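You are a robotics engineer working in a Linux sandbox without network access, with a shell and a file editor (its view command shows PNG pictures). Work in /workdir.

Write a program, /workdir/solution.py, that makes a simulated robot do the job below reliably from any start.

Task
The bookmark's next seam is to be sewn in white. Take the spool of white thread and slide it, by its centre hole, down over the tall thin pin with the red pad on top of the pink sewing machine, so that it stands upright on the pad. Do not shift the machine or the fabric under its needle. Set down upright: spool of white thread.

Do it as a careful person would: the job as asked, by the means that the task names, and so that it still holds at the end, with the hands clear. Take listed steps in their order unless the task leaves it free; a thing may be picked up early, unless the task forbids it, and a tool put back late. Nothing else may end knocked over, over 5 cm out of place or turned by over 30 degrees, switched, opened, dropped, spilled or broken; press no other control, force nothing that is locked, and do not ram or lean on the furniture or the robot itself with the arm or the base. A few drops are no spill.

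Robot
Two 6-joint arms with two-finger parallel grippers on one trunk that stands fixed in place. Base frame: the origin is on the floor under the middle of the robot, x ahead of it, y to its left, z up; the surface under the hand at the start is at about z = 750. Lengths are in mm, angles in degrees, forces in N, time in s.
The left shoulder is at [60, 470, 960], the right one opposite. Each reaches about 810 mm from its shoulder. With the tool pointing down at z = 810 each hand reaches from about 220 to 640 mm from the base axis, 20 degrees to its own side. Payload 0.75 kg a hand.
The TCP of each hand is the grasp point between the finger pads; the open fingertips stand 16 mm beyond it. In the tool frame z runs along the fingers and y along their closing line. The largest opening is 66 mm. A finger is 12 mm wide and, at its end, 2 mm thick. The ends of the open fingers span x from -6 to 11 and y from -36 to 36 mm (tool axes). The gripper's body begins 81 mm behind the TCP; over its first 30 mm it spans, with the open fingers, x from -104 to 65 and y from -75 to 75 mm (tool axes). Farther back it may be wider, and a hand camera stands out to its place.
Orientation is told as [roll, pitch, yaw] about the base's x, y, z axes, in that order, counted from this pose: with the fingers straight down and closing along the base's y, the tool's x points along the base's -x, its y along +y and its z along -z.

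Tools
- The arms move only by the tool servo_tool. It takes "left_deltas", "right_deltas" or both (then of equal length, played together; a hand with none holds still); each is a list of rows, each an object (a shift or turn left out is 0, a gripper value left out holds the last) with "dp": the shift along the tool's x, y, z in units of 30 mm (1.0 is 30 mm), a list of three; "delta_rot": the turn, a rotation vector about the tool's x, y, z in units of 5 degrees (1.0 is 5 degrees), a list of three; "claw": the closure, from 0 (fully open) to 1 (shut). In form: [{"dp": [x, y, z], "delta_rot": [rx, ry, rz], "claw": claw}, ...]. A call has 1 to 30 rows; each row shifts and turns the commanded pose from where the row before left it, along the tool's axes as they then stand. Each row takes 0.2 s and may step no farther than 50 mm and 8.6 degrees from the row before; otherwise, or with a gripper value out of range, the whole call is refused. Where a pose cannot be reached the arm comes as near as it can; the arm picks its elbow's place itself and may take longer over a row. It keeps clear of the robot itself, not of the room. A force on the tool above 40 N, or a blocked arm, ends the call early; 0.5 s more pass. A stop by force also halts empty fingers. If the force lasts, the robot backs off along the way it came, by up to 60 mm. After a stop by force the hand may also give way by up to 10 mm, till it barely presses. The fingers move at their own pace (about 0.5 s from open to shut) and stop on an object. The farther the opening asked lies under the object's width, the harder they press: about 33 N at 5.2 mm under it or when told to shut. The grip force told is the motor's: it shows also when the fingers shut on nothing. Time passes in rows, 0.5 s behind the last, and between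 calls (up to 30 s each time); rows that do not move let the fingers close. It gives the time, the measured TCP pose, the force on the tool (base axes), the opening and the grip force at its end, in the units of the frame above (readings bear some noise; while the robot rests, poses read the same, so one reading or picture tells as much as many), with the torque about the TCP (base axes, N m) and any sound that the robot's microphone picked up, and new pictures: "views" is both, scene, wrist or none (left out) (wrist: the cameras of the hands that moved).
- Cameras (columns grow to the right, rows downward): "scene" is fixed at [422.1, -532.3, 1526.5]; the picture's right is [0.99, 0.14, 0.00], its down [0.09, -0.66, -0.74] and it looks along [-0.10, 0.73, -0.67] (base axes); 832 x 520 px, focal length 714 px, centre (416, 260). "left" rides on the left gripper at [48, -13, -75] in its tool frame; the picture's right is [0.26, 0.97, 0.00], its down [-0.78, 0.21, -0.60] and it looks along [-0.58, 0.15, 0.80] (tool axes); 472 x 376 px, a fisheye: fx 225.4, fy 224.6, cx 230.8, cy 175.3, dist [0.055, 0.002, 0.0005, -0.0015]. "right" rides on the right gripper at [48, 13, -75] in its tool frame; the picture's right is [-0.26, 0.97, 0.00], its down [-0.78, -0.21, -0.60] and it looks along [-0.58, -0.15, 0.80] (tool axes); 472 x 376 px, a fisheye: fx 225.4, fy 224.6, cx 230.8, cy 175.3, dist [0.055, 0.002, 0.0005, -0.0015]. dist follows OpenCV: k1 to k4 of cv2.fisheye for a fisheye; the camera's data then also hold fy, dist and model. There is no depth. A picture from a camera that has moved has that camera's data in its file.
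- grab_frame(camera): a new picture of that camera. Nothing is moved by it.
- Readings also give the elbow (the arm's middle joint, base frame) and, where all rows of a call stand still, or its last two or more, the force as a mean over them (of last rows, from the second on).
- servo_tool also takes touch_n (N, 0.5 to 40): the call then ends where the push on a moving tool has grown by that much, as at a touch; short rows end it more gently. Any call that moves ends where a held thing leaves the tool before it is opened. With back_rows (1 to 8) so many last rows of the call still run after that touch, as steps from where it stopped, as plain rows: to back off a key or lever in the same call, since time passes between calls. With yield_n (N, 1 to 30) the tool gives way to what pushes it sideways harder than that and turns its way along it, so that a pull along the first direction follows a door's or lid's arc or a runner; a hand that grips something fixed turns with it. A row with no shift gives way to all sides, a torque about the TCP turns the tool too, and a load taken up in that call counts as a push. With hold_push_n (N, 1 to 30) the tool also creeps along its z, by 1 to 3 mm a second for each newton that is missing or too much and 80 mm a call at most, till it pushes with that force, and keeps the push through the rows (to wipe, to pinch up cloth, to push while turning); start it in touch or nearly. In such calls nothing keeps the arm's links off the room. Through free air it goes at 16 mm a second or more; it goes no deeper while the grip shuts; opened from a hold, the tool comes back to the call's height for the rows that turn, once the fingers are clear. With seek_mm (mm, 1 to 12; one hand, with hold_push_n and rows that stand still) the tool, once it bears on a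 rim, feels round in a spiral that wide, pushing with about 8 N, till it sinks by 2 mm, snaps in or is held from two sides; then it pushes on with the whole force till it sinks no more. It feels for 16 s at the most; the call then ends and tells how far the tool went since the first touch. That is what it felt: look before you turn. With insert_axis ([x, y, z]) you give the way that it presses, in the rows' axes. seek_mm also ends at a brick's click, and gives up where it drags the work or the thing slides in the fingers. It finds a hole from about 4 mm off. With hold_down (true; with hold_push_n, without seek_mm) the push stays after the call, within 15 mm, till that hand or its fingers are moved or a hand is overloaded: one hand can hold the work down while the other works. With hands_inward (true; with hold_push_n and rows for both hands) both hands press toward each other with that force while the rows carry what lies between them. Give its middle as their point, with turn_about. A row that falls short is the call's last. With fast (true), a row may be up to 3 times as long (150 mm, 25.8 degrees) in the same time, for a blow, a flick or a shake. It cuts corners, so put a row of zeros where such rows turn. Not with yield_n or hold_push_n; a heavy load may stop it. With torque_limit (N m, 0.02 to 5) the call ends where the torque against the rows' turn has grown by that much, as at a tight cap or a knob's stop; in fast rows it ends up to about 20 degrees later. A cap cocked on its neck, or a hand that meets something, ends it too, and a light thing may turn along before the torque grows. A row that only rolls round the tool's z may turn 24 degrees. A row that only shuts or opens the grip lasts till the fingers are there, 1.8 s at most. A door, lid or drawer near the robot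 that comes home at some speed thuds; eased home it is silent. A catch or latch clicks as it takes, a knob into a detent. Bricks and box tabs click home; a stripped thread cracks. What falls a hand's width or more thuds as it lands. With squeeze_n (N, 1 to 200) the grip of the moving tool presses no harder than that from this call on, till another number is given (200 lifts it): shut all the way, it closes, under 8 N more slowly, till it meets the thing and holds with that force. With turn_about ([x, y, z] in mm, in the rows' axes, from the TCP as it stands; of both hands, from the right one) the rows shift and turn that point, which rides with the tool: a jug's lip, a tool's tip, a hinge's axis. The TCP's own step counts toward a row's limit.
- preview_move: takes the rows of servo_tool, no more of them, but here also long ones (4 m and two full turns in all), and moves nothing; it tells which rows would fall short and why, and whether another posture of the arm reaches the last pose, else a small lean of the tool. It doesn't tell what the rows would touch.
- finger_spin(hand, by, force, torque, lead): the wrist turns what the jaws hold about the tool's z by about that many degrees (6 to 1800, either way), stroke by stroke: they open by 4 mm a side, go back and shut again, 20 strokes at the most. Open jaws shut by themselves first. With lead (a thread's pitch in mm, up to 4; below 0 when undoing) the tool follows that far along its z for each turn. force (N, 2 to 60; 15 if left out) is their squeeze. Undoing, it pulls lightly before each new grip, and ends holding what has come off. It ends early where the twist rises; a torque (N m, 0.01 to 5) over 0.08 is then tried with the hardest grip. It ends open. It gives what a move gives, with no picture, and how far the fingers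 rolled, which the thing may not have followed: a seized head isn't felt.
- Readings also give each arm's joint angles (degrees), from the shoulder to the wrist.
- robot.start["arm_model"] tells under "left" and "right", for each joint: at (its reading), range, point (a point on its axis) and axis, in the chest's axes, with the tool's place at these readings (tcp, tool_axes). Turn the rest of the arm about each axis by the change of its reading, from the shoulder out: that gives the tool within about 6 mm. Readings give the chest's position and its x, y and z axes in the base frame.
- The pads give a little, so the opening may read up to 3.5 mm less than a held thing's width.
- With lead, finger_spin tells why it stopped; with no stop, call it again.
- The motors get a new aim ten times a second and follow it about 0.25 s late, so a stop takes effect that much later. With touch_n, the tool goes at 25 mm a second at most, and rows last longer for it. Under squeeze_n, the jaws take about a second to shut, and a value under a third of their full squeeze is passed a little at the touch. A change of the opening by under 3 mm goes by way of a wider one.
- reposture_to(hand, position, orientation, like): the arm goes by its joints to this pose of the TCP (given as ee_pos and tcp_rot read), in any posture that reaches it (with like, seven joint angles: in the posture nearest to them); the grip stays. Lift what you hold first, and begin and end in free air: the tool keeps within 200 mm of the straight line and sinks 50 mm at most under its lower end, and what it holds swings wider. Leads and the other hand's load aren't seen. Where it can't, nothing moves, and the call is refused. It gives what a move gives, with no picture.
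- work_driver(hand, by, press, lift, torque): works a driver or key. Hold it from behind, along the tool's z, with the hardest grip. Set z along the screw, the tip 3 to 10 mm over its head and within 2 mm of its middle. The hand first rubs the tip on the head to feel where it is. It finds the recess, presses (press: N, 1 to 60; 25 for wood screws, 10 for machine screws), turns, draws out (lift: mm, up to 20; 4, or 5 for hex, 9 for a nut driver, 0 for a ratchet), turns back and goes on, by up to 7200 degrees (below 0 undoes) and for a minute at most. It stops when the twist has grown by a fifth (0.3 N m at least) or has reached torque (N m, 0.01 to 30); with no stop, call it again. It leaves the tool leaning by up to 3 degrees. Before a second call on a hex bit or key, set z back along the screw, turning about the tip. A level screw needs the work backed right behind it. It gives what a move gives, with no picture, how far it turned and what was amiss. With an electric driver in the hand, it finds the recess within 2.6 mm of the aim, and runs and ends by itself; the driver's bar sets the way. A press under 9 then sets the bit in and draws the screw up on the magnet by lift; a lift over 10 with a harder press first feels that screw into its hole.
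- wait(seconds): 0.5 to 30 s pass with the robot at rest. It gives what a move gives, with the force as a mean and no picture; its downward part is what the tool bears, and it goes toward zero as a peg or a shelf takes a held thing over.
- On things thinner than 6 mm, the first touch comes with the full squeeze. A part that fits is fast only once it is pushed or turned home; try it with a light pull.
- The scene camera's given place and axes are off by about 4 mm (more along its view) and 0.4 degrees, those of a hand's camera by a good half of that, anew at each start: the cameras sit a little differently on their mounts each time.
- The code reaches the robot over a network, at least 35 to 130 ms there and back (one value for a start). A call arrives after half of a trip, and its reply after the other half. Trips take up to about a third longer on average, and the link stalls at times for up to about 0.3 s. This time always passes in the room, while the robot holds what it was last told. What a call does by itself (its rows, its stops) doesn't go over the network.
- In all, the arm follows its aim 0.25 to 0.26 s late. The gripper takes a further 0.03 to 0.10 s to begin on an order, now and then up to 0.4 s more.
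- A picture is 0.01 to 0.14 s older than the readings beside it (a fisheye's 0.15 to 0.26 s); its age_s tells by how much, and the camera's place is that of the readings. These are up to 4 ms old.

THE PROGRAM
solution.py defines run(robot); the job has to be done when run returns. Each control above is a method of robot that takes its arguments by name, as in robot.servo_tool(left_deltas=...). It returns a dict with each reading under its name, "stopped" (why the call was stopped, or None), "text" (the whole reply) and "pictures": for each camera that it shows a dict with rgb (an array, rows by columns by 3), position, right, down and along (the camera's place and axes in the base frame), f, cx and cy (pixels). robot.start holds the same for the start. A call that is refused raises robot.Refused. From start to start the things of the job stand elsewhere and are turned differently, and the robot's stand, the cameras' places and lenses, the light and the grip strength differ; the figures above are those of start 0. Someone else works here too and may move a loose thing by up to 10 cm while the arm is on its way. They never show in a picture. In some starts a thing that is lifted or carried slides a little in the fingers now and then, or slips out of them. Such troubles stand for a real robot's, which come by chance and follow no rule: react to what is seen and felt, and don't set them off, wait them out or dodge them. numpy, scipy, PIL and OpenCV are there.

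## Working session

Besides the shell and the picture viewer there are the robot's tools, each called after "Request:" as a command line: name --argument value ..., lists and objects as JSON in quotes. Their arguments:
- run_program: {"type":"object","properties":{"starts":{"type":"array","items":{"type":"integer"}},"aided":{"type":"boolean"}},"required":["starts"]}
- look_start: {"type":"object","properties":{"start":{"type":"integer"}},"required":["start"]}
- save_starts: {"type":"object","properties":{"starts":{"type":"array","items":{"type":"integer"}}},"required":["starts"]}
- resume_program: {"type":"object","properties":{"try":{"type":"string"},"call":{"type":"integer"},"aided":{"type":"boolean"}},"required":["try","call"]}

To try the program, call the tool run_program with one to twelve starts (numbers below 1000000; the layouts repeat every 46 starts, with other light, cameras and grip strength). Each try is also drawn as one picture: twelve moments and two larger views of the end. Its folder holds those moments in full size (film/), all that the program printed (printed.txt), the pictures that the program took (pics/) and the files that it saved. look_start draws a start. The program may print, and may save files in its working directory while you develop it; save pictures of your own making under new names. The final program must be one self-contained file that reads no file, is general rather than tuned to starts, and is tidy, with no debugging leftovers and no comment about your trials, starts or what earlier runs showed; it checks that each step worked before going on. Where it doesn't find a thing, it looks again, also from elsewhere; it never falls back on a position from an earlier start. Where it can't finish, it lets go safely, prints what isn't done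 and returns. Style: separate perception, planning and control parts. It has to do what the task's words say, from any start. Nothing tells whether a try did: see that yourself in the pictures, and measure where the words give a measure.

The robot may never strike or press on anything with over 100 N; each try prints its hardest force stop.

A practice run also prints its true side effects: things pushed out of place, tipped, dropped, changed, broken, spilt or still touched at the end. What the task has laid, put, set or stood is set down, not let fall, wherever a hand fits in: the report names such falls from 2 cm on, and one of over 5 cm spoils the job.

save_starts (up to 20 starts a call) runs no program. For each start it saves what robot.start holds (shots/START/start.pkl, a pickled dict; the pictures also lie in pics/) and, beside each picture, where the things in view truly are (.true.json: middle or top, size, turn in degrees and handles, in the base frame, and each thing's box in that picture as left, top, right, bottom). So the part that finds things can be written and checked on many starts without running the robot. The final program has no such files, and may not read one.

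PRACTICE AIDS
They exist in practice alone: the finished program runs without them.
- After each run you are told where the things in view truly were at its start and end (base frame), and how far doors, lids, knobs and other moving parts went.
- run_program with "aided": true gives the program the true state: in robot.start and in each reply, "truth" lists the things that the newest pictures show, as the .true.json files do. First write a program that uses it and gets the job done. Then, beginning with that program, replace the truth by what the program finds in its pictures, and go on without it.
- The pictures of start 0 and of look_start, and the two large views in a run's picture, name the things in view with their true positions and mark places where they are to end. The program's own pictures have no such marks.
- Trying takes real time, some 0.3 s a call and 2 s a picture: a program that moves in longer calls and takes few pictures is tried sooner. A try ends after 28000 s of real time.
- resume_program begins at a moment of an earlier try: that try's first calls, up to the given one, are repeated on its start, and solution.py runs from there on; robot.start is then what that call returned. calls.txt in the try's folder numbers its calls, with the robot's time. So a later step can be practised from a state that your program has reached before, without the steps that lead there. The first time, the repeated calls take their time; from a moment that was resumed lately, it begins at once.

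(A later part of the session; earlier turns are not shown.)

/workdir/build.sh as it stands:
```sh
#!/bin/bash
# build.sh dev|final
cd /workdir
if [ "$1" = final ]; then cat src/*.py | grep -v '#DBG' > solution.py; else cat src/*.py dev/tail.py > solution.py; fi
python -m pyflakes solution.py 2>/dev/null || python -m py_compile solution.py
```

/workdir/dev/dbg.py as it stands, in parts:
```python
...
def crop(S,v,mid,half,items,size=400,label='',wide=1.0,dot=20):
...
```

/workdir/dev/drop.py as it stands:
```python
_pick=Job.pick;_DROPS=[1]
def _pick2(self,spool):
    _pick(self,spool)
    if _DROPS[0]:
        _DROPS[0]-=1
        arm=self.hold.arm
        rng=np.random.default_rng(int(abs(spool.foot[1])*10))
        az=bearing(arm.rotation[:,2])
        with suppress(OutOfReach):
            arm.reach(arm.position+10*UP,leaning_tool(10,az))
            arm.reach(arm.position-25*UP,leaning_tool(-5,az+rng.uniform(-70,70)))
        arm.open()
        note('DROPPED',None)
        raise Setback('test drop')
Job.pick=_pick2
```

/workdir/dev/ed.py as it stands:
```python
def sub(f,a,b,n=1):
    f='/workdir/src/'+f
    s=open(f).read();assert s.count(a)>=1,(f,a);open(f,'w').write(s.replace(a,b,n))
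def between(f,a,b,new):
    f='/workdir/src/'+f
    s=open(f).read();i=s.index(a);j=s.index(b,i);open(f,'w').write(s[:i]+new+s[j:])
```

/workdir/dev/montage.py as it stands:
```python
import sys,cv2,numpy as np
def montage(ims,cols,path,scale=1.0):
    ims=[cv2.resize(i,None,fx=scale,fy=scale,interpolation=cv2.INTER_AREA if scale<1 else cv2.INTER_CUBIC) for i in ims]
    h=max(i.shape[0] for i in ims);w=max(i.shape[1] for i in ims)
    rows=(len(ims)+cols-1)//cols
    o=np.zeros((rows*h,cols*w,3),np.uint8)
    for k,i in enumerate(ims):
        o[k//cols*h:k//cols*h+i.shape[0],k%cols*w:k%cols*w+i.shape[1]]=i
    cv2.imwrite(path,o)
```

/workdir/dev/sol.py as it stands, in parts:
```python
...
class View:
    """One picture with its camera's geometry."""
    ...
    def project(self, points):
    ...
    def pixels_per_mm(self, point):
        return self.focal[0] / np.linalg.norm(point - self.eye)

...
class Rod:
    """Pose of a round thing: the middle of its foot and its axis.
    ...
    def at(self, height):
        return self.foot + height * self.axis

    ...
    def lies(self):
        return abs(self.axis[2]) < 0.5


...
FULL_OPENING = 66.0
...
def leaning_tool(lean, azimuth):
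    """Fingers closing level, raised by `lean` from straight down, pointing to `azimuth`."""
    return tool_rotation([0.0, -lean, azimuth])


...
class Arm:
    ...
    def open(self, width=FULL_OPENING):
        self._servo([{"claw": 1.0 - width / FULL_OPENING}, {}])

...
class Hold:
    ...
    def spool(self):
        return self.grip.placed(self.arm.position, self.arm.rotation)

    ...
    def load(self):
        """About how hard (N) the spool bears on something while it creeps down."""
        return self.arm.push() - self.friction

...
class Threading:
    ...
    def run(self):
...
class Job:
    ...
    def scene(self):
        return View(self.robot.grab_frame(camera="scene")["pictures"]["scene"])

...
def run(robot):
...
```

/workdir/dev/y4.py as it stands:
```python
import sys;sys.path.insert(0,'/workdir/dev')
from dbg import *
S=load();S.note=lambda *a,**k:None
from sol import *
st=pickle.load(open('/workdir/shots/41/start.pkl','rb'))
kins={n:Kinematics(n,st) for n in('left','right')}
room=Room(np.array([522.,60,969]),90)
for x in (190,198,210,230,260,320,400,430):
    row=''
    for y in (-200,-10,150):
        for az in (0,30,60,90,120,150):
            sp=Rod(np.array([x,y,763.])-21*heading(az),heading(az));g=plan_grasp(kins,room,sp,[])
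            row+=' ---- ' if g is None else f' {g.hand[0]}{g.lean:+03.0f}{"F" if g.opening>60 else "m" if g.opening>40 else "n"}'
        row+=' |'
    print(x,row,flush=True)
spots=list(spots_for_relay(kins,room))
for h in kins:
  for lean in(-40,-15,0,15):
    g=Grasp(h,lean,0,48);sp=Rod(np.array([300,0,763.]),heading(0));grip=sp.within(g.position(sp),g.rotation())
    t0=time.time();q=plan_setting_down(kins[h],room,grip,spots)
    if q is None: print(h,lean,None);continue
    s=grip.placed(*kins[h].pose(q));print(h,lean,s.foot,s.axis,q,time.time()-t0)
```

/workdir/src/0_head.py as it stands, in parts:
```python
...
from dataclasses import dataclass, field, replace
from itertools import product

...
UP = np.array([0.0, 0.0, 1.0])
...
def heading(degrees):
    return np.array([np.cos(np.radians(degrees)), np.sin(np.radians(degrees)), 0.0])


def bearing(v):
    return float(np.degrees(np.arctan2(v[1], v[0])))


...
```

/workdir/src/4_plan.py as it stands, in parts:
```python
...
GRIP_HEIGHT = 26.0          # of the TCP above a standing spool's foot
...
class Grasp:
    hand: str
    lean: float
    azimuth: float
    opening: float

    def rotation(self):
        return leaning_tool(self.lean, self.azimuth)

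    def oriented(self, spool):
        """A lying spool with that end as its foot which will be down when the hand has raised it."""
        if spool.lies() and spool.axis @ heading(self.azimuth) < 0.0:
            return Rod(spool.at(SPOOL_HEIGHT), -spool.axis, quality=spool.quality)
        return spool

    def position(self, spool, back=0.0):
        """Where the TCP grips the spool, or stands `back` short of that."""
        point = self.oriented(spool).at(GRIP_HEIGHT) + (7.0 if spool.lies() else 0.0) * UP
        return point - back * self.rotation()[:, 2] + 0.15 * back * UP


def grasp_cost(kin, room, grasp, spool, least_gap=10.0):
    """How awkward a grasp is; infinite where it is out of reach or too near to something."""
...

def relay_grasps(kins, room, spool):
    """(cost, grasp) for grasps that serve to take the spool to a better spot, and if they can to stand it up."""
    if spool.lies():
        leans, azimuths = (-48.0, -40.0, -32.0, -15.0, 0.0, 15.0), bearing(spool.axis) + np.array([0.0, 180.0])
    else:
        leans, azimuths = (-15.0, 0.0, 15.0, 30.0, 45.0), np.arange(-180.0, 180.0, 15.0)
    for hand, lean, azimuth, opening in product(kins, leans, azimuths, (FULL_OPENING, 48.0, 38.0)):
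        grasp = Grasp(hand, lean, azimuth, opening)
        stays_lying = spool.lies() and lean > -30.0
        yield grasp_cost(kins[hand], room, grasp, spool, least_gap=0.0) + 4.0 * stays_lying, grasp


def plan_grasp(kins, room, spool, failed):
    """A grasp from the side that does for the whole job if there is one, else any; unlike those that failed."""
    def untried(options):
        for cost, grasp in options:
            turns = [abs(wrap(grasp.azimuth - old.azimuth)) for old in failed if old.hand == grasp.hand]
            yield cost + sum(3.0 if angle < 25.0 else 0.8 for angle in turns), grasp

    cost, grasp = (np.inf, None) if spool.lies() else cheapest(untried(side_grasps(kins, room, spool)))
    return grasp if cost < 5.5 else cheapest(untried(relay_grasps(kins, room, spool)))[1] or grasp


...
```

```bash
cd /workdir && awk '/DROPPED/{f=1} f' runs/020_start38/out.txt | sed -e 's/ sd\[[^]]*\]//' -e 's/  */ /g' | cut -c1-190 | head -90; for s in 41 461; do grep search runs/020_start$s/out.txt | tail -1; done
```

```text
[41|49] DROPPED
[41|49] SETBACK test drop
[43|52] arm left p[ 248.2 -187.2 861.3] q[-66.1 53.4 56. -48.4 39.4 67.6] err[ 0.07 3.07 0.51 0.45 0.42 -0.19] F[-1.6, 2.0, -8.2] w65.9 
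[45|58] arm left p[ 375.1 184.4 1145. ] q[-36.6 -4.5 84.3 -12.4 72.4 16.3] err[-0.29 2.04 -0.31 -0.18 -0.21 0.25] F[10.3, -8.3, 5.6] w65.9 
[47|61] arm left p[ 328.2 371.6 1128.6] q[-19.8 -27.3 105.9 -0.4 79.1 0.5] err[ 0.05 0.9 0.3 -0.07 -0.4 0.43] F[9.5, -4.7, 7.5] w65.9 
[48|61] on pad [475.47 110.2 967.49] lean[-1.44 3.99] spool.q=0.23 miss=3.29 red=0.77
[49|61] score score=0.43
[49|61] score [ 244.92 -183.09 761.15] lean[-38.91 42.06] score=0.85
[49|61] search [ 244.92 -183.09 761.15] lean[-38.91 42.06] spool.q=0.73
[49|61] grasp [ 244.92 -183.09 761.15] lean[-38.91 42.06] grasp=Grasp(hand='right', lean=-40.0, azimuth=np.float64(312.77571555843053), opening=66.0)
[50|66] arm right p[ 329.8 -374.5 1127.5] q[ 19.7 -26.6 105.4 -0.2 79.8 0.1] err[-0.15 1.11 0.03 0.13 0.01 0.15] F[2.6, 0.4, 0.3] w65.9 
[52|70] arm right p[ 283.3 -227.9 872.4] q[ 25.6 14.2 120.4 41.8 66.4 48.2] err[-0.26 -0. 0. -0.42 0.11 -0.38] F[2.7, -0.2, 5.4] w65.9 
[53|70] score [ 237.88 -194.79 757.43] lean[-41.32 39.69] score=0.62
[53|70] look [ 237.88 -194.79 757.43] lean[-41.32 39.69] spool.q=0.63 TRUE ([232.0, -169.0, 763.0], 90)
[55|74] arm right p[ 259.1 -214.5 829. ] q[ 29.8 19.5 123.8 45.6 59.5 41.7] err[-0.11 -0.13 -0.07 -0.25 -0.03 0.34] F[3.7, 0.2, 6.9] w65.9 
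[56|74] near [ 207.72 -161.4 761.51] lean[ 41.84 -39.14] spool.q=0.58 miss=[-32.39 35.34 -60.63] TRUE ([232.0, -169.0, 763.0], 90)
[58|76] arm right p[ 243.3 -194.5 800.4] q[ 34.1 24. 124.6 50.8 54.2 38.9] err[-0.13 -0.17 -0.04 -0.12 -0.09 0.39] F[4.7, 1.7, 5.6] w65.9 
[59|76] near [ 207.89 -157.95 762.03] lean[ 41.91 -39.05] spool.q=0.58 miss=[-16.4 18.83 -30.82] TRUE ([232.0, -169.0, 763.0], 90)
[61|79] arm right p[ 226.9 -176.1 768.8] q[ 38.2 29.8 124.2 56.7 50. 34.7] err[-0.31 0.2 0.45 -0.2 0.38 0.11] F[-7.6, -7.5, 7.2] w65.9 
[62|79] near [ 208.1 -155.03 763.78] lean[ 42.11 -38.84] spool.q=0.57 miss=[0.31 3.45 2.4 ] TRUE ([232.0, -169.0, 763.0], 90)
[64|80] arm right p[ 228.5 -171.8 771.1] q[ 38.6 29.6 123.7 56.7 49.9 35.9] err[-0.38 2.42 0.12 -0.31 0.5 -0.08] F[-1.9, -2.4, -9.2] w65.9 
[65|80] near [ 208.76 -155. 763.83] lean[ 42.21 -38.74] spool.q=0.64 miss=[-0.59 -0.78 -0.01] TRUE ([232.0, -169.0, 763.0], 90)
[66|82] arm right p[ 228.9 -171.4 771.6] q[ 38.7 29.5 123.6 56.7 49.9 35.9] err[-0.28 2.32 0.02 -0.31 0.5 -0.08] F[-2.0, -1.4, -3.4] w23.7 
[68|84] arm right p[ 229.6 -169.3 811.5] q[ 39. 22.4 123.8 52.3 53.3 42.9] err[ 0.05 2.11 -0.41 0.01 -0.41 -0.14] F[9.6, 7.6, -11.2] w0.0 
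[68|84] SETBACK the spool is not in the hand
[70|85] arm right p[ 229.4 -169.6 811.5] q[ 39. 22.4 123.8 52.2 53.4 43. ] err[ 0.01 10.78 1.42 4.96 -6.51 -9.21] F[2.1, 1.3, 0.0] w0.0 stopped in row 1 (right hand): the held thing left the
[70|85] SETBACK stopped in row 1 (right hand): the held thing left the tool; the commanded pose is now the measured one
[72|88] arm right p[ 229.3 -169.6 870.8] q[ 39. 12.8 122.9 47.3 59.8 51.9] err[-0.03 1.21 0.47 0.08 -0.13 -0.37] F[-1.0, -0.7, -11.0] w0.0 
[73|89] arm right p[ 334. -368.4 1107.3] q[ 20.1 -23.7 106.3 0.4 79.7 -0.1] err[ 0.1 1.52 0.85 0.4 -0.07 -0.1 ] F[0.9, 1.7, -8.7] w0.0 
[74|89] on pad [472.82 111.15 968.3 ] lean[2.3 3.26] spool.q=0.22 miss=1.05 red=0.77
[75|89] score score=0.43
[75|89] score [ 244.85 -170.4 759.93] lean[-36.14 44.46] score=0.84
[75|89] search [ 244.85 -170.4 759.93] lean[-36.14 44.46] spool.q=0.69
[75|89] grasp [ 244.85 -170.4 759.93] lean[-36.14 44.46] grasp=Grasp(hand='right', lean=-40.0, azimuth=np.float64(309.1071565060818), opening=66.0)
[76|94] arm right p[ 334.3 -370. 1110.2] q[ 19.9 -24. 106. 0.2 79.8 -0.2] err[-0.1 1.22 0.55 0.2 0.03 -0.2 ] F[2.6, 2.5, -3.1] w65.9 
[78|98] arm right p[ 282.1 -214.5 872.9] q[ 27.4 13.5 121.2 44.3 63.4 51. ] err[-0.06 0.02 -0.49 -0.63 0.31 0.17] F[2.0, -0.4, 6.4] w65.9 
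[79|98] score [ 237.81 -179.83 755.79] lean[-38.51 42.4 ] score=0.57
[79|98] look [ 237.81 -179.83 755.79] lean[-38.51 42.4 ] spool.q=0.59 TRUE ([234.0, -154.0, 763.0], 90)
[81|103] arm right p[ 257.9 -201.2 826.9] q[ 31.5 19.5 124.4 48.9 56.6 44.1] err[-0.16 -0.12 -0.38 -0.59 0.18 0.77] F[3.6, 1.5, 6.5] w65.9 
[82|103] near [ 209.14 -144.58 760.36] lean[ 38.68 -42.27] spool.q=0.61 miss=[-31.21 37.44 -59.47] TRUE ([234.0, -154.0, 763.0], 90)
[84|105] arm right p[ 241.4 -180.6 798.3] q[ 35.9 24.5 124.7 54.5 52. 40.4] err[-0.24 0.32 -0.5 -0.44 0.46 0.22] F[5.0, 1.1, 5.7] w65.9 
[85|105] near [ 209.31 -140.99 761.99] lean[ 38.82 -42.12] spool.q=0.60 miss=[-14.47 20.5 -28.82] TRUE ([234.0, -154.0, 763.0], 90)
[87|107] arm right p[ 227.4 -160.5 769.5] q[ 40.2 29.6 124.2 60.7 47.5 36.7] err[-0.33 0.18 0.44 -0.44 0.41 0.17] F[-6.9, -7.0, 7.1] w65.9 
[88|107] near [ 210.39 -138.68 763.65] lean[ 38.95 -42.02] spool.q=0.58 miss=[0.66 2.75 1.34] TRUE ([234.0, -154.0, 763.0], 90)
[90|108] arm right p[ 228.1 -157.9 769.4] q[ 40.6 29.6 123.9 60.8 47.2 37.2] err[-0.17 1.85 0.53 0.26 0.11 -0.33] F[4.3, 0.8, -7.0] w65.9 
[91|108] near [ 210.86 -138.54 763.7 ] lean[ 39.08 -41.89] spool.q=0.60 miss=[0.49 0.35 1.81] TRUE ([234.0, -154.0, 763.0], 90)
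[92|110] arm right p[ 227.6 -157.8 769.5] q[ 40.7 29.6 123.8 60.5 47.2 37.5] err[-0.07 1.85 0.43 -0.04 0.11 -0.03] F[-1.7, -2.4, -1.7] w23.7 
[94|112] arm right p[ 225.7 -158.7 807.3] q[ 40.9 22.7 124.5 55.5 50.4 45.1] err[ 0.11 1.97 -0.22 -0.11 -0.28 -0.09] F[8.7, 6.3, -11.5] w23.7 
[95|112] held [ 209.71 -138.11 801.05] lean[ 38.73 -42.22] spool.q=0.58 grip=[16.12 2.13 21.32] lean=49.84 TRUE ([232.0, -152.0, 801.0], 90)
[98|121] arm right p[ 394.9 -12. 1051. ] q[50.3 19.5 72.3 12.5 54.7 25.2] err[-0.23 0.39 0.37 0.35 0.9 0.12] F[-12.3, -15.9, -5.6] w23.4 
[100|123] arm right p[ 437.6 61.8 1057.5] q[54.5 29.8 60.7 0.5 40.2 -0.5] err[-0.09 0.31 0.78 0.08 0.44 0.15] F[-13.3, -19.4, -5.2] w23.7 
[101|123] held [ 438.09 67.74 1028.71] lean[2.29 2.51] spool.q=0.54 grip=[18.49 2.93 22.67] lean=52.67 TRUE ([446.0, 65.0, 1054.0], 175)
[103|128] arm left p[ 402.3 174.2 1035.8] q[-40.7 -8.5 119.3 -1.3 17.3 1.2] err[ 0.42 0.61 -0.25 -1.21 0.59 1.43] F[3.1, -2.0, 8.3] w65.9 
[104|128] held [ 438.38 68.44 1029.54] lean[3. 3.13] spool.q=0.56 grip=[17.37 3.09 22.69] lean=53.59 TRUE ([447.0, 66.0, 1055.0], 175)
[106|128] hand [-28.11 -45.81 25.15] lean[ 4.87 -0.42] pin.q=0.72 spool.q=0.56
[106|128] pic watch
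[106|128] pic scene
[106|128] watch [-24.73 -47.33 28.68] lean[4.16 1.88] pin.q=0.50 spool.q=0.41 chi=2.18
[106|128] scene [-25.3 -40.73 33.3 ] lean[5.28 0.24] pin.q=0.72 spool.q=0.67 chi=2.59
[106|128] watch [-26.74 -44.01 26.85] lean[ 4.59 -0.65] pin.q=0.50 spool.q=0.40 chi=1.63
[106|128] fused [-27.12 -43.81 26.88] lean[ 4.66 -0.31] pushed=[0.05 0.02] TRUE ([447.0, 66.0, 1055.0], 175)
[108|132] arm right p[ 457.3 102.8 1048.2] q[55.8 37.5 53.5 -3.8 32.1 0.1] err[-0.21 0.72 0.03 0.22 1.06 -0.25] F[-14.8, -23.5, -5.9] w23.7 
[109|132] held [ 461.51 110.57 1020.43] lean[-4.74 -1.01] spool.q=0.51 grip=[18.4 2.66 22.44] lean=53.48 TRUE ([469.0, 105.0, 1046.0], 174)
[111|132] hand [-4.26 -4.8 17.3 ] lean[-2.3 -3.89] pin.q=0.69 spool.q=0.51
[111|132] pic watch
[111|132] pic scene
[111|132] watch [-0.66 -2.85 19.23] lean[-3.03 -3.92] pin.q=0.57 spool.q=0.54 chi=2.04
[111|132] scene [-0.65 -0.65 25.21] lean[-1.8 -3.63] pin.q=0.66 spool.q=0.72 chi=1.00
[111|132] watch [-0.54 -2.97 19.27] lean[-3. -3.86] pin.q=0.57 spool.q=0.52 chi=5.05
[111|132] fused [-1.91 -2.19 19.34] lean[-2.56 -4.38] pushed=[0.07 0.05] TRUE ([469.0, 105.0, 1046.0], 174)
[111|132] lean error e=[-0.1 -0.76] wanted=[-2.46 -3.62]
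[112|136] arm right p[ 458.8 105. 1052.1] q[55.9 37.5 53.3 -4.3 31. 0.5] err[-0.08 0.45 -0.17 -0.28 0.59 0.15] F[1.6, 1.1, 4.4] w23.7 
[112|136] steer off=[ 0. 0.44 23.43] load=-1.50
[113|137] arm right p[ 458.7 104.8 1049.1] q[55.9 37.6 53.6 -4.3 30.8 0.7] err[-0.07 0.35 0.13 -0.28 0.2 0.35] F[3.4, 5.4, 7.0] w23.7 
[113|137] steer off=[-0.2 0.19 20.4 ] load=-0.48
[114|138] arm right p[ 458. 105.6 1047. ] q[55.9 37.8 53.7 -3.8 30.8 -0.1] err[-0.06 0.35 0.23 0.22 0.1 -0.45] F[-0.7, -1.5, 4.4] w23.7 
[114|138] steer off=[-0.95 0.91 18.27] load=-0.46
[115|139] arm right p[ 457.4 104.8 1040. ] q[55.9 38.1 53.7 -3.7 31.5 -0.1] err[ 0. 0.44 0.23 0.32 0.65 -0.45] F[-11.8, -15.9, -3.4] w23.7 
[115|139] steer off=[-1.86 -0.33 11.1 ] load=-1.44
[116|140] arm right p[ 457.3 105.2 1039.2] q[55.9 38.2 53.7 -3.5 31.4 -0.2] err[ 0.07 0.34 0.23 0.52 0.81 -0.55] F[-6.9, -8.3, 1.5] w23.7 
[116|140] steer off=[-2.02 0.16 10.31] load=-0.41
[117|141] arm right p[ 458.8 106. 1036.2] q[55.8 38.6 53.7 -3.7 30.9 0.1] err[ 0.06 0.54 0.23 0.32 0.48 -0.25] F[-1.8, -2.4, 2.8] w23.7 
[117|141] steer off=[-0.49 1. 7.33] load=-2.39
[118|142] arm right p[ 459.5 105.7 1033. ] q[55.8 38.8 53.6 -4. 31.2 0.4] err[0.1 0.55 0.13 0.02 0.58 0.05] F[-13.8, -20.1, -4.4] w23.7 
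[118|142] steer off=[0.16 0.44 4.05] load=-2.51
[119|142] held [ 463.39 113.03 1004.97] lean[-4.24 -0.46] spool.q=0.55 grip=[18.67 2.74 22.32] lean=53.61 TRUE ([471.0, 107.0, 1030.0], 175)
[121|142] hand [-1.12 -1.2 1.12] lean[-2.6 -3.72] pin.q=0.72 spool.q=0.55
[121|142] pic watch
[121|142] pic scene
[121|142] watch [ 1.57 -1.24 2.91] lean[-2.42 -2.92] pin.q=0.57 spool.q=0.49 chi=1.19
[32|38] search [179.07 -77.62 762.52] lean[34.07 46.05] sd[2.33 1.36 3.02 0.78 0.87] spool.q=0.73
[37|44] search [217.27 -44.14 763.77] lean[-9.07 56.56] sd[1.76 2.15 2.83 0.79 0.38] spool.q=0.69
```

```bash
cd /workdir && cat > dev/y5.py <<'E'
import sys;sys.path.insert(0,'/workdir/dev')
from dbg import *
S=load();S.note=lambda *a,**k:None
from sol import *
rows=[]
for run in('020_start38','020_start462','020_start464','020_start463'):
    L=pickle.load(open(f'/workdir/runs/{run}/log.pkl','rb'))['log']
    looks=[e for e in L if e['tag']=='near']
    E=[looks[0],looks[2],[e for e in looks if e['truth'][1]>45][0],[e for e in L if e['tag']=='held'][-1],[e for e in L if e['tag']=='on pad'][-1]]
    ims=[]
    for e in E:
        v=View(e['pic']);r=Rod(e['rod'][0],e['rod'][1]);p=v.project(r.at(21))
        ims.append(crop(S,v,p,34*v.pixels_per_mm(r.at(21)),[],260,label=f"{run[4:]} {e['tag']} {e['truth'][1]}"))
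    rows.append(np.hstack(ims))
cv2.imwrite('view/y5.png',np.vstack(rows))
E
python dev/y5.py; python - <<'E'
import json,glob
d=json.load(open(sorted(glob.glob('/workdir/shots/3/pics/*scene.true.json'))[0]))
L=d if isinstance(d,list) else d.get('things',d)
for t in L:
    if 'spool' in str(t.get('name')): print(t)
E
```

```text
{'name': 'spool of white thread', 'centre': [438.0, -116.0, 771.0], 'size': [26.0, 26.0, 42.0], 'yaw': 120.0, 'tilt': 0, 'foot_top_z': [750.0, 792.0], 'box': [454, 448, 476, 486]}
{'name': 'spool pin', 'top': [572.0, 60.0, 969.0], 'size': [27.0, 27.0], 'yaw': -90.0}
```

View /workdir/view/y5.png

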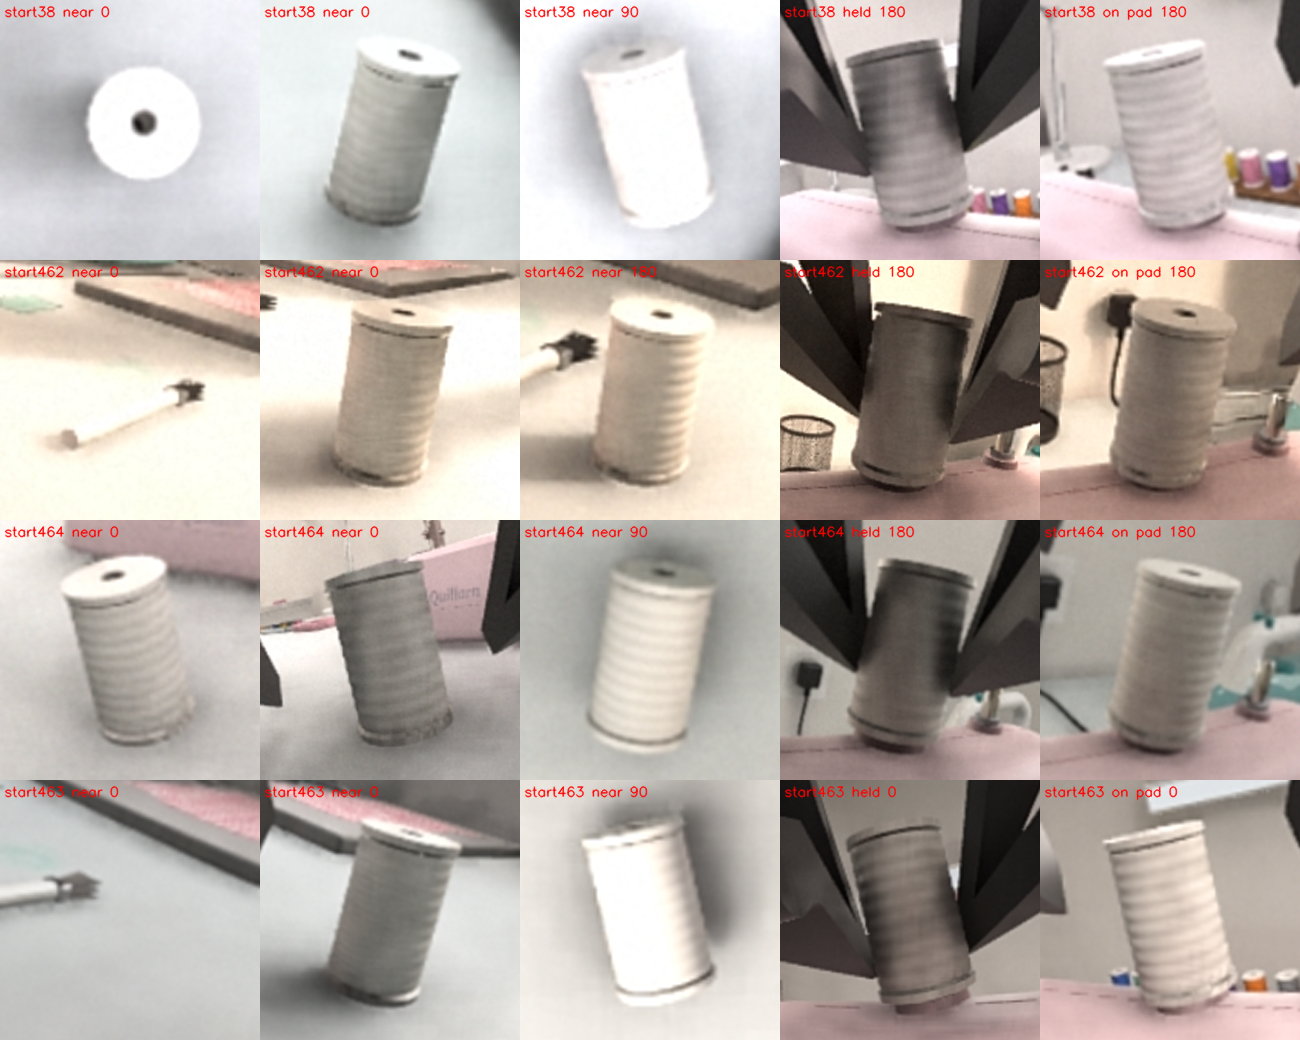

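```bash
cd /workdir && for s in 462 463; do grep -v ' arm ' runs/020_start$s/out.txt | sed -e 's/ sd\[[^]]*\]//' -e 's/  */ /g' | cut -c1-170 | head -16; echo; done; for r in 018_start78 018_start65; do grep -B8 SETBACK runs/$r/out.txt | sed -e 's/ sd\[[^]]*\]//' -e 's/  */ /g' | cut -c1-170; echo; done
```

```text
[0|0] room [522.84 53.2 967.09] lean[-0.08 -0.16] pin.q=0.65 heading=89.81
MACHINE ([514.0, 79.0, 879.0], -90.0, 0)
[3|5] room [522.91 53.31 966.98] lean[-0.02 -0.16] pin.q=0.65 heading=92.82
[4|5] on pad [524.14 55.53 968.83] lean[1.53 0.05] spool.q=0.26 miss=3.24 red=0.74
[5|5] score [374.98 -48.01 750.17] lean[ 0. -0.01] score=0.82
[5|5] search [374.98 -48.01 750.17] lean[ 0. -0.01] spool.q=0.73
[5|5] grasp [374.98 -48.01 750.17] lean[ 0. -0.01] grasp=Grasp(hand='left', lean=50.0, azimuth=np.float64(-58.68818779651246), opening=66.0)
[11|16] score [397.9 -39.46 747.2 ] lean[-1.16 3.07] score=0.65
[11|16] look [397.9 -39.46 747.2 ] lean[-1.16 3.07] spool.q=0.54 TRUE ([375.0, -41.0, 771.0], 0)
[14|18] near [411.36 -38.95 770.73] lean[-0.95 4.05] spool.q=0.22 miss=[ 40.53 -42.81 -33.74] TRUE ([311.0, -69.0, 771.0], 0)
[14|18] SETBACK the spool is no longer where it was
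[21|30] on pad [524.13 55.66 968.81] lean[ 1.49 -1.03] spool.q=0.26 miss=3.32 red=0.74
[22|30] score [310.42 -74.77 750.27] lean[0.16 0.01] score=0.81
[22|30] search [310.42 -74.77 750.27] lean[0.16 0.01] spool.q=0.68
[22|30] grasp [310.42 -74.77 750.27] lean[0.16 0.01] grasp=Grasp(hand='left', lean=50.0, azimuth=np.float64(-65.30519543965848), opening=66.0)
[28|41] score [324.81 -60.99 751.95] lean[2.55 1.64] score=0.85

[0|0] room [578.2 54.99 965.14] lean[ 0.06 -0.13] pin.q=0.64 heading=89.43
MACHINE ([564.0, 79.0, 879.0], -90.0, 0)
[3|5] room [578.12 55.01 964.93] lean[ 0.07 -0.12] pin.q=0.64 heading=89.44
[4|5] on pad [579.08 57.71 964.27] lean[-0.77 -2.46] spool.q=0.24 miss=2.99 red=0.82
[5|5] score [ 450.68 -122.32 751.4 ] lean[-0.24 0.23] score=0.82
[5|5] search [ 450.68 -122.32 751.4 ] lean[-0.24 0.23] spool.q=0.68
[5|5] grasp [ 450.68 -122.32 751.4 ] lean[-0.24 0.23] grasp=Grasp(hand='left', lean=55.0, azimuth=np.float64(-56.59854186606907), opening=66.0)
[11|17] score [ 424.42 -125.17 743.43] lean[-2.67 -0.9 ] score=0.92
[11|17] look [ 424.42 -125.17 743.43] lean[-2.67 -0.9 ] spool.q=0.76 TRUE ([438.0, -116.0, 771.0], 0)
[14|20] near [ 419.54 -123.25 752.08] lean[-3.34 1.46] spool.q=0.14 miss=[ 26.43 -43.89 -42.07] TRUE ([365.0, -170.0, 771.0], 0)
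[14|20] SETBACK the spool is no longer where it was
[21|33] on pad [578.33 56.44 965.06] lean[ 0.49 -1.23] spool.q=0.22 miss=1.51 red=0.81
[22|33] score [ 379.15 -176.59 751.15] lean[-0.29 0.17] score=0.83
[22|33] search [ 379.15 -176.59 751.15] lean[-0.29 0.17] spool.q=0.68
[22|33] grasp [ 379.15 -176.59 751.15] lean[-0.29 0.17] grasp=Grasp(hand='left', lean=55.0, azimuth=np.float64(-63.73711417499548), opening=66.0)
[28|43] score [ 351.45 -176.54 744.58] lean[-2.64 -0.78] score=0.95

[5|5] score [ 298.29 -118.09 749.74] lean[-0.02 -0.05] score=0.76
[5|5] search [ 298.29 -118.09 749.74] lean[-0.02 -0.05] spool.q=0.61
[5|5] grasp [ 298.29 -118.09 749.74] lean[-0.02 -0.05] grasp=Grasp(hand='left', lean=55.0, azimuth=np.float64(-77.94932759196122), opening=66.0)
[6|8] arm left p[ 335.1 369.9 1111.9] q[-20.1 -24. 105.7 0.1 79.8 -0.3] err[-0.1 1.21 0.26 0.1 0.03 -0.3 ] F[7.7, -4.9, 4.9] w66.0 
[8|15] arm left p[322.2 -30.8 964.5] q[-62.5 16.5 105.1 13.9 1.4 -6.2] err[ 0.1 0.12 -0.23 -6.14 0.91 6.47] F[0.0, -2.3, 5.6] w66.0 
[10|17] arm left p[277.4 -25. 860.6] q[-61.3 26.3 113. 46.5 -19. -34.9] err[-0.2 -0.12 0.07 -0.63 0.46 0.78] F[-2.4, -1.0, 4.6] w66.0 
[11|17] score [ 247.48 -135.14 741.61] lean[-2.65 -1.11] score=0.92
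[11|17] look [ 247.48 -135.14 741.61] lean[-2.65 -1.11] spool.q=0.78 TRUE ([299.0, -120.0, 771.0], 0)
[12|17] SETBACK the left arm can't go that way

[5|5] search [273.04 -33.86 751.03] lean[-0.15 -0.14] spool.q=0.63
[5|5] grasp [273.04 -33.86 751.03] lean[-0.15 -0.14] grasp=Grasp(hand='left', lean=50.0, azimuth=np.float64(-97.08595089299911), opening=66.0)
[6|9] arm left p[ 334.5 369.7 1112.5] q[-20. -23.9 105.5 -0.2 80.2 0.1] err[-0. 1.32 0.05 -0.2 0.43 0.1 ] F[8.2, -3.8, 5.4] w65.9 
[8|15] arm left p[284.8 55.7 868.3] q[-47.4 19.9 118.3 -83.8 35.4 119.8] err[ 0.23 -0.05 -0.13 1.14 0.12 -0.84] F[0.9, 0.8, 5.9] w65.9 
[9|15] score [269.46 -43.71 755.53] lean[1.13 1.82] score=0.88
[9|15] look [269.46 -43.71 755.53] lean[1.13 1.82] spool.q=0.83 TRUE ([271.0, -38.0, 771.0], 0)
[11|18] arm left p[278. 9.2 837.8] q[-52.5 28.5 111.2 -89.9 32.5 122.9] err[ 0.19 0.11 0.57 1.07 0.05 -0.67] F[-5.6, 11.1, 5.6] w65.9 
[12|18] near [286.24 -57.08 761. ] lean[0.67 0.78] spool.q=0.26 miss=[ 8.54 -65.93 -50.81] TRUE ([292.0, -89.0, 771.0], 0)
[12|18] SETBACK the spool is no longer where it was
```

```bash
cd /workdir/dev && python - <<'E'
from ed import *
sub('4_plan.py','''    opening: float

    def rotation(self):
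        return leaning_tool(self.lean, self.azimuth)
''','''    opening: float
    roll: float = 0.0       # about a lying spool's axis

    def rolled(self):
        return Rotation.from_rotvec(self.roll * heading(self.azimuth), degrees=True).as_matrix()

    def rotation(self):
        return self.rolled() @ leaning_tool(self.lean, self.azimuth)
''')
sub('4_plan.py','''        point = self.oriented(spool).at(GRIP_HEIGHT) + (7.0 if spool.lies() else 0.0) * UP
''','''        point = self.oriented(spool).at(GRIP_HEIGHT)
        if spool.lies():
            point = point + (7.0 + 0.15 * abs(self.roll)) * self.rolled() @ UP
''')
between('4_plan.py','def relay_grasps','def plan_grasp','''def relay_grasps(kins, room, spool):
    """(cost, grasp) for grasps that serve to take the spool to a better spot, and if they can to stand it up."""
    if spool.lies():
        leans, rolls = (-48.0, -40.0, -32.0, -15.0, 0.0, 15.0), (0.0, -25.0, 25.0)
        azimuths = bearing(spool.axis) + np.array([0.0, 180.0])
    else:
        leans, rolls, azimuths = (-15.0, 0.0, 15.0, 30.0, 45.0), (0.0,), np.arange(-180.0, 180.0, 15.0)
    for grasp in starmap(Grasp, product(kins, leans, azimuths, (FULL_OPENING, 48.0, 38.0), rolls)):
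        makeshift = 4.0 * (spool.lies() and grasp.lean > -30.0) + 0.1 * abs(grasp.roll)
        yield grasp_cost(kins[grasp.hand], room, grasp, spool, least_gap=-4.0) + makeshift, grasp


''')
sub('0_head.py','from itertools import product','from itertools import product, starmap')
E
cd .. && sed -i "s/else \"n\"}'/else \"n\"}{\"r\" if g.roll else \" \"}'/; s/' ---- '/' ----  '/" dev/y4.py && python dev/y4.py | head -8
```

```text
190  r-32F  r-15nr ----   ----   ----   r-15nr | r-32F  r-15nr ----   ----   ----   l-15nr | l-32F  l-15nr ----   ----   ----   l-15nr |
198  r-32F  r-32n  r-32nr ----   r-48nr r-32n  | r-32F  l-32n  l-32nr ----   r-48nr r-32n  | l-32F  l-32n  l-48nr ----   l-32nr l-32n  |
210  r-40F  r-32n  r-32nr r-32nr r-48nr r-32n  | r-32F  l-32n  l-32nr r-32nr r-48nr r-32n  | l-32F  l-32n  l-48nr l-32nr l-32nr l-32n  |
230  r-40F  r-32F  r-40F  r-40nr r-40F  r-40F  | r-15F  l-32F  l-40F  r-40nr r-40F  r-40F  | l-15F  l-40F  l-40F  l-32nr l-40F  l-32F  |
260  r-40F  r-32F  r-40F  r-32F  r-40F  r-40F  | r+00F  r+00F  l-40F  r-32F  r-40F  r-32F  | l+00F  l-32F  l-40F  l-32F  l-32F  l+00F  |
320  r-40F  r-32F  r-40F  r-40F  r-40F  r-40F  | r+15F  r+15F  r+00F  r-40F  l-40F  l+15F  | l+15F  l+15F  l-40F  l-32F  l-40F  l+15F  |
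400  r-32F  r-40F  r-40F  r-40F  r-40F  r-40F  | l-32F  r-40F  r-40n  l-40Fr l-40F  r-40F  | l-32F  l-40F  l-40F  l-40Fr l-40n  l-40F  |
430  r-40F  r-40F  r-40F  r-40F  r-40F  r-40F  | l-40F  r-32n  r-48nr ----   r-32nr l-32n  | l-40F  l-32n  l-48nr ----   l-48nr l-32n  |Exception ignored on flushing sys.stdout:
BrokenPipeError: [Errno 32] Broken pipe
```

```bash
cd /workdir && ./build.sh dev && cat dev/drop.py >> solution.py && python -m py_compile solution.py && echo ok
```

```text
ok
```

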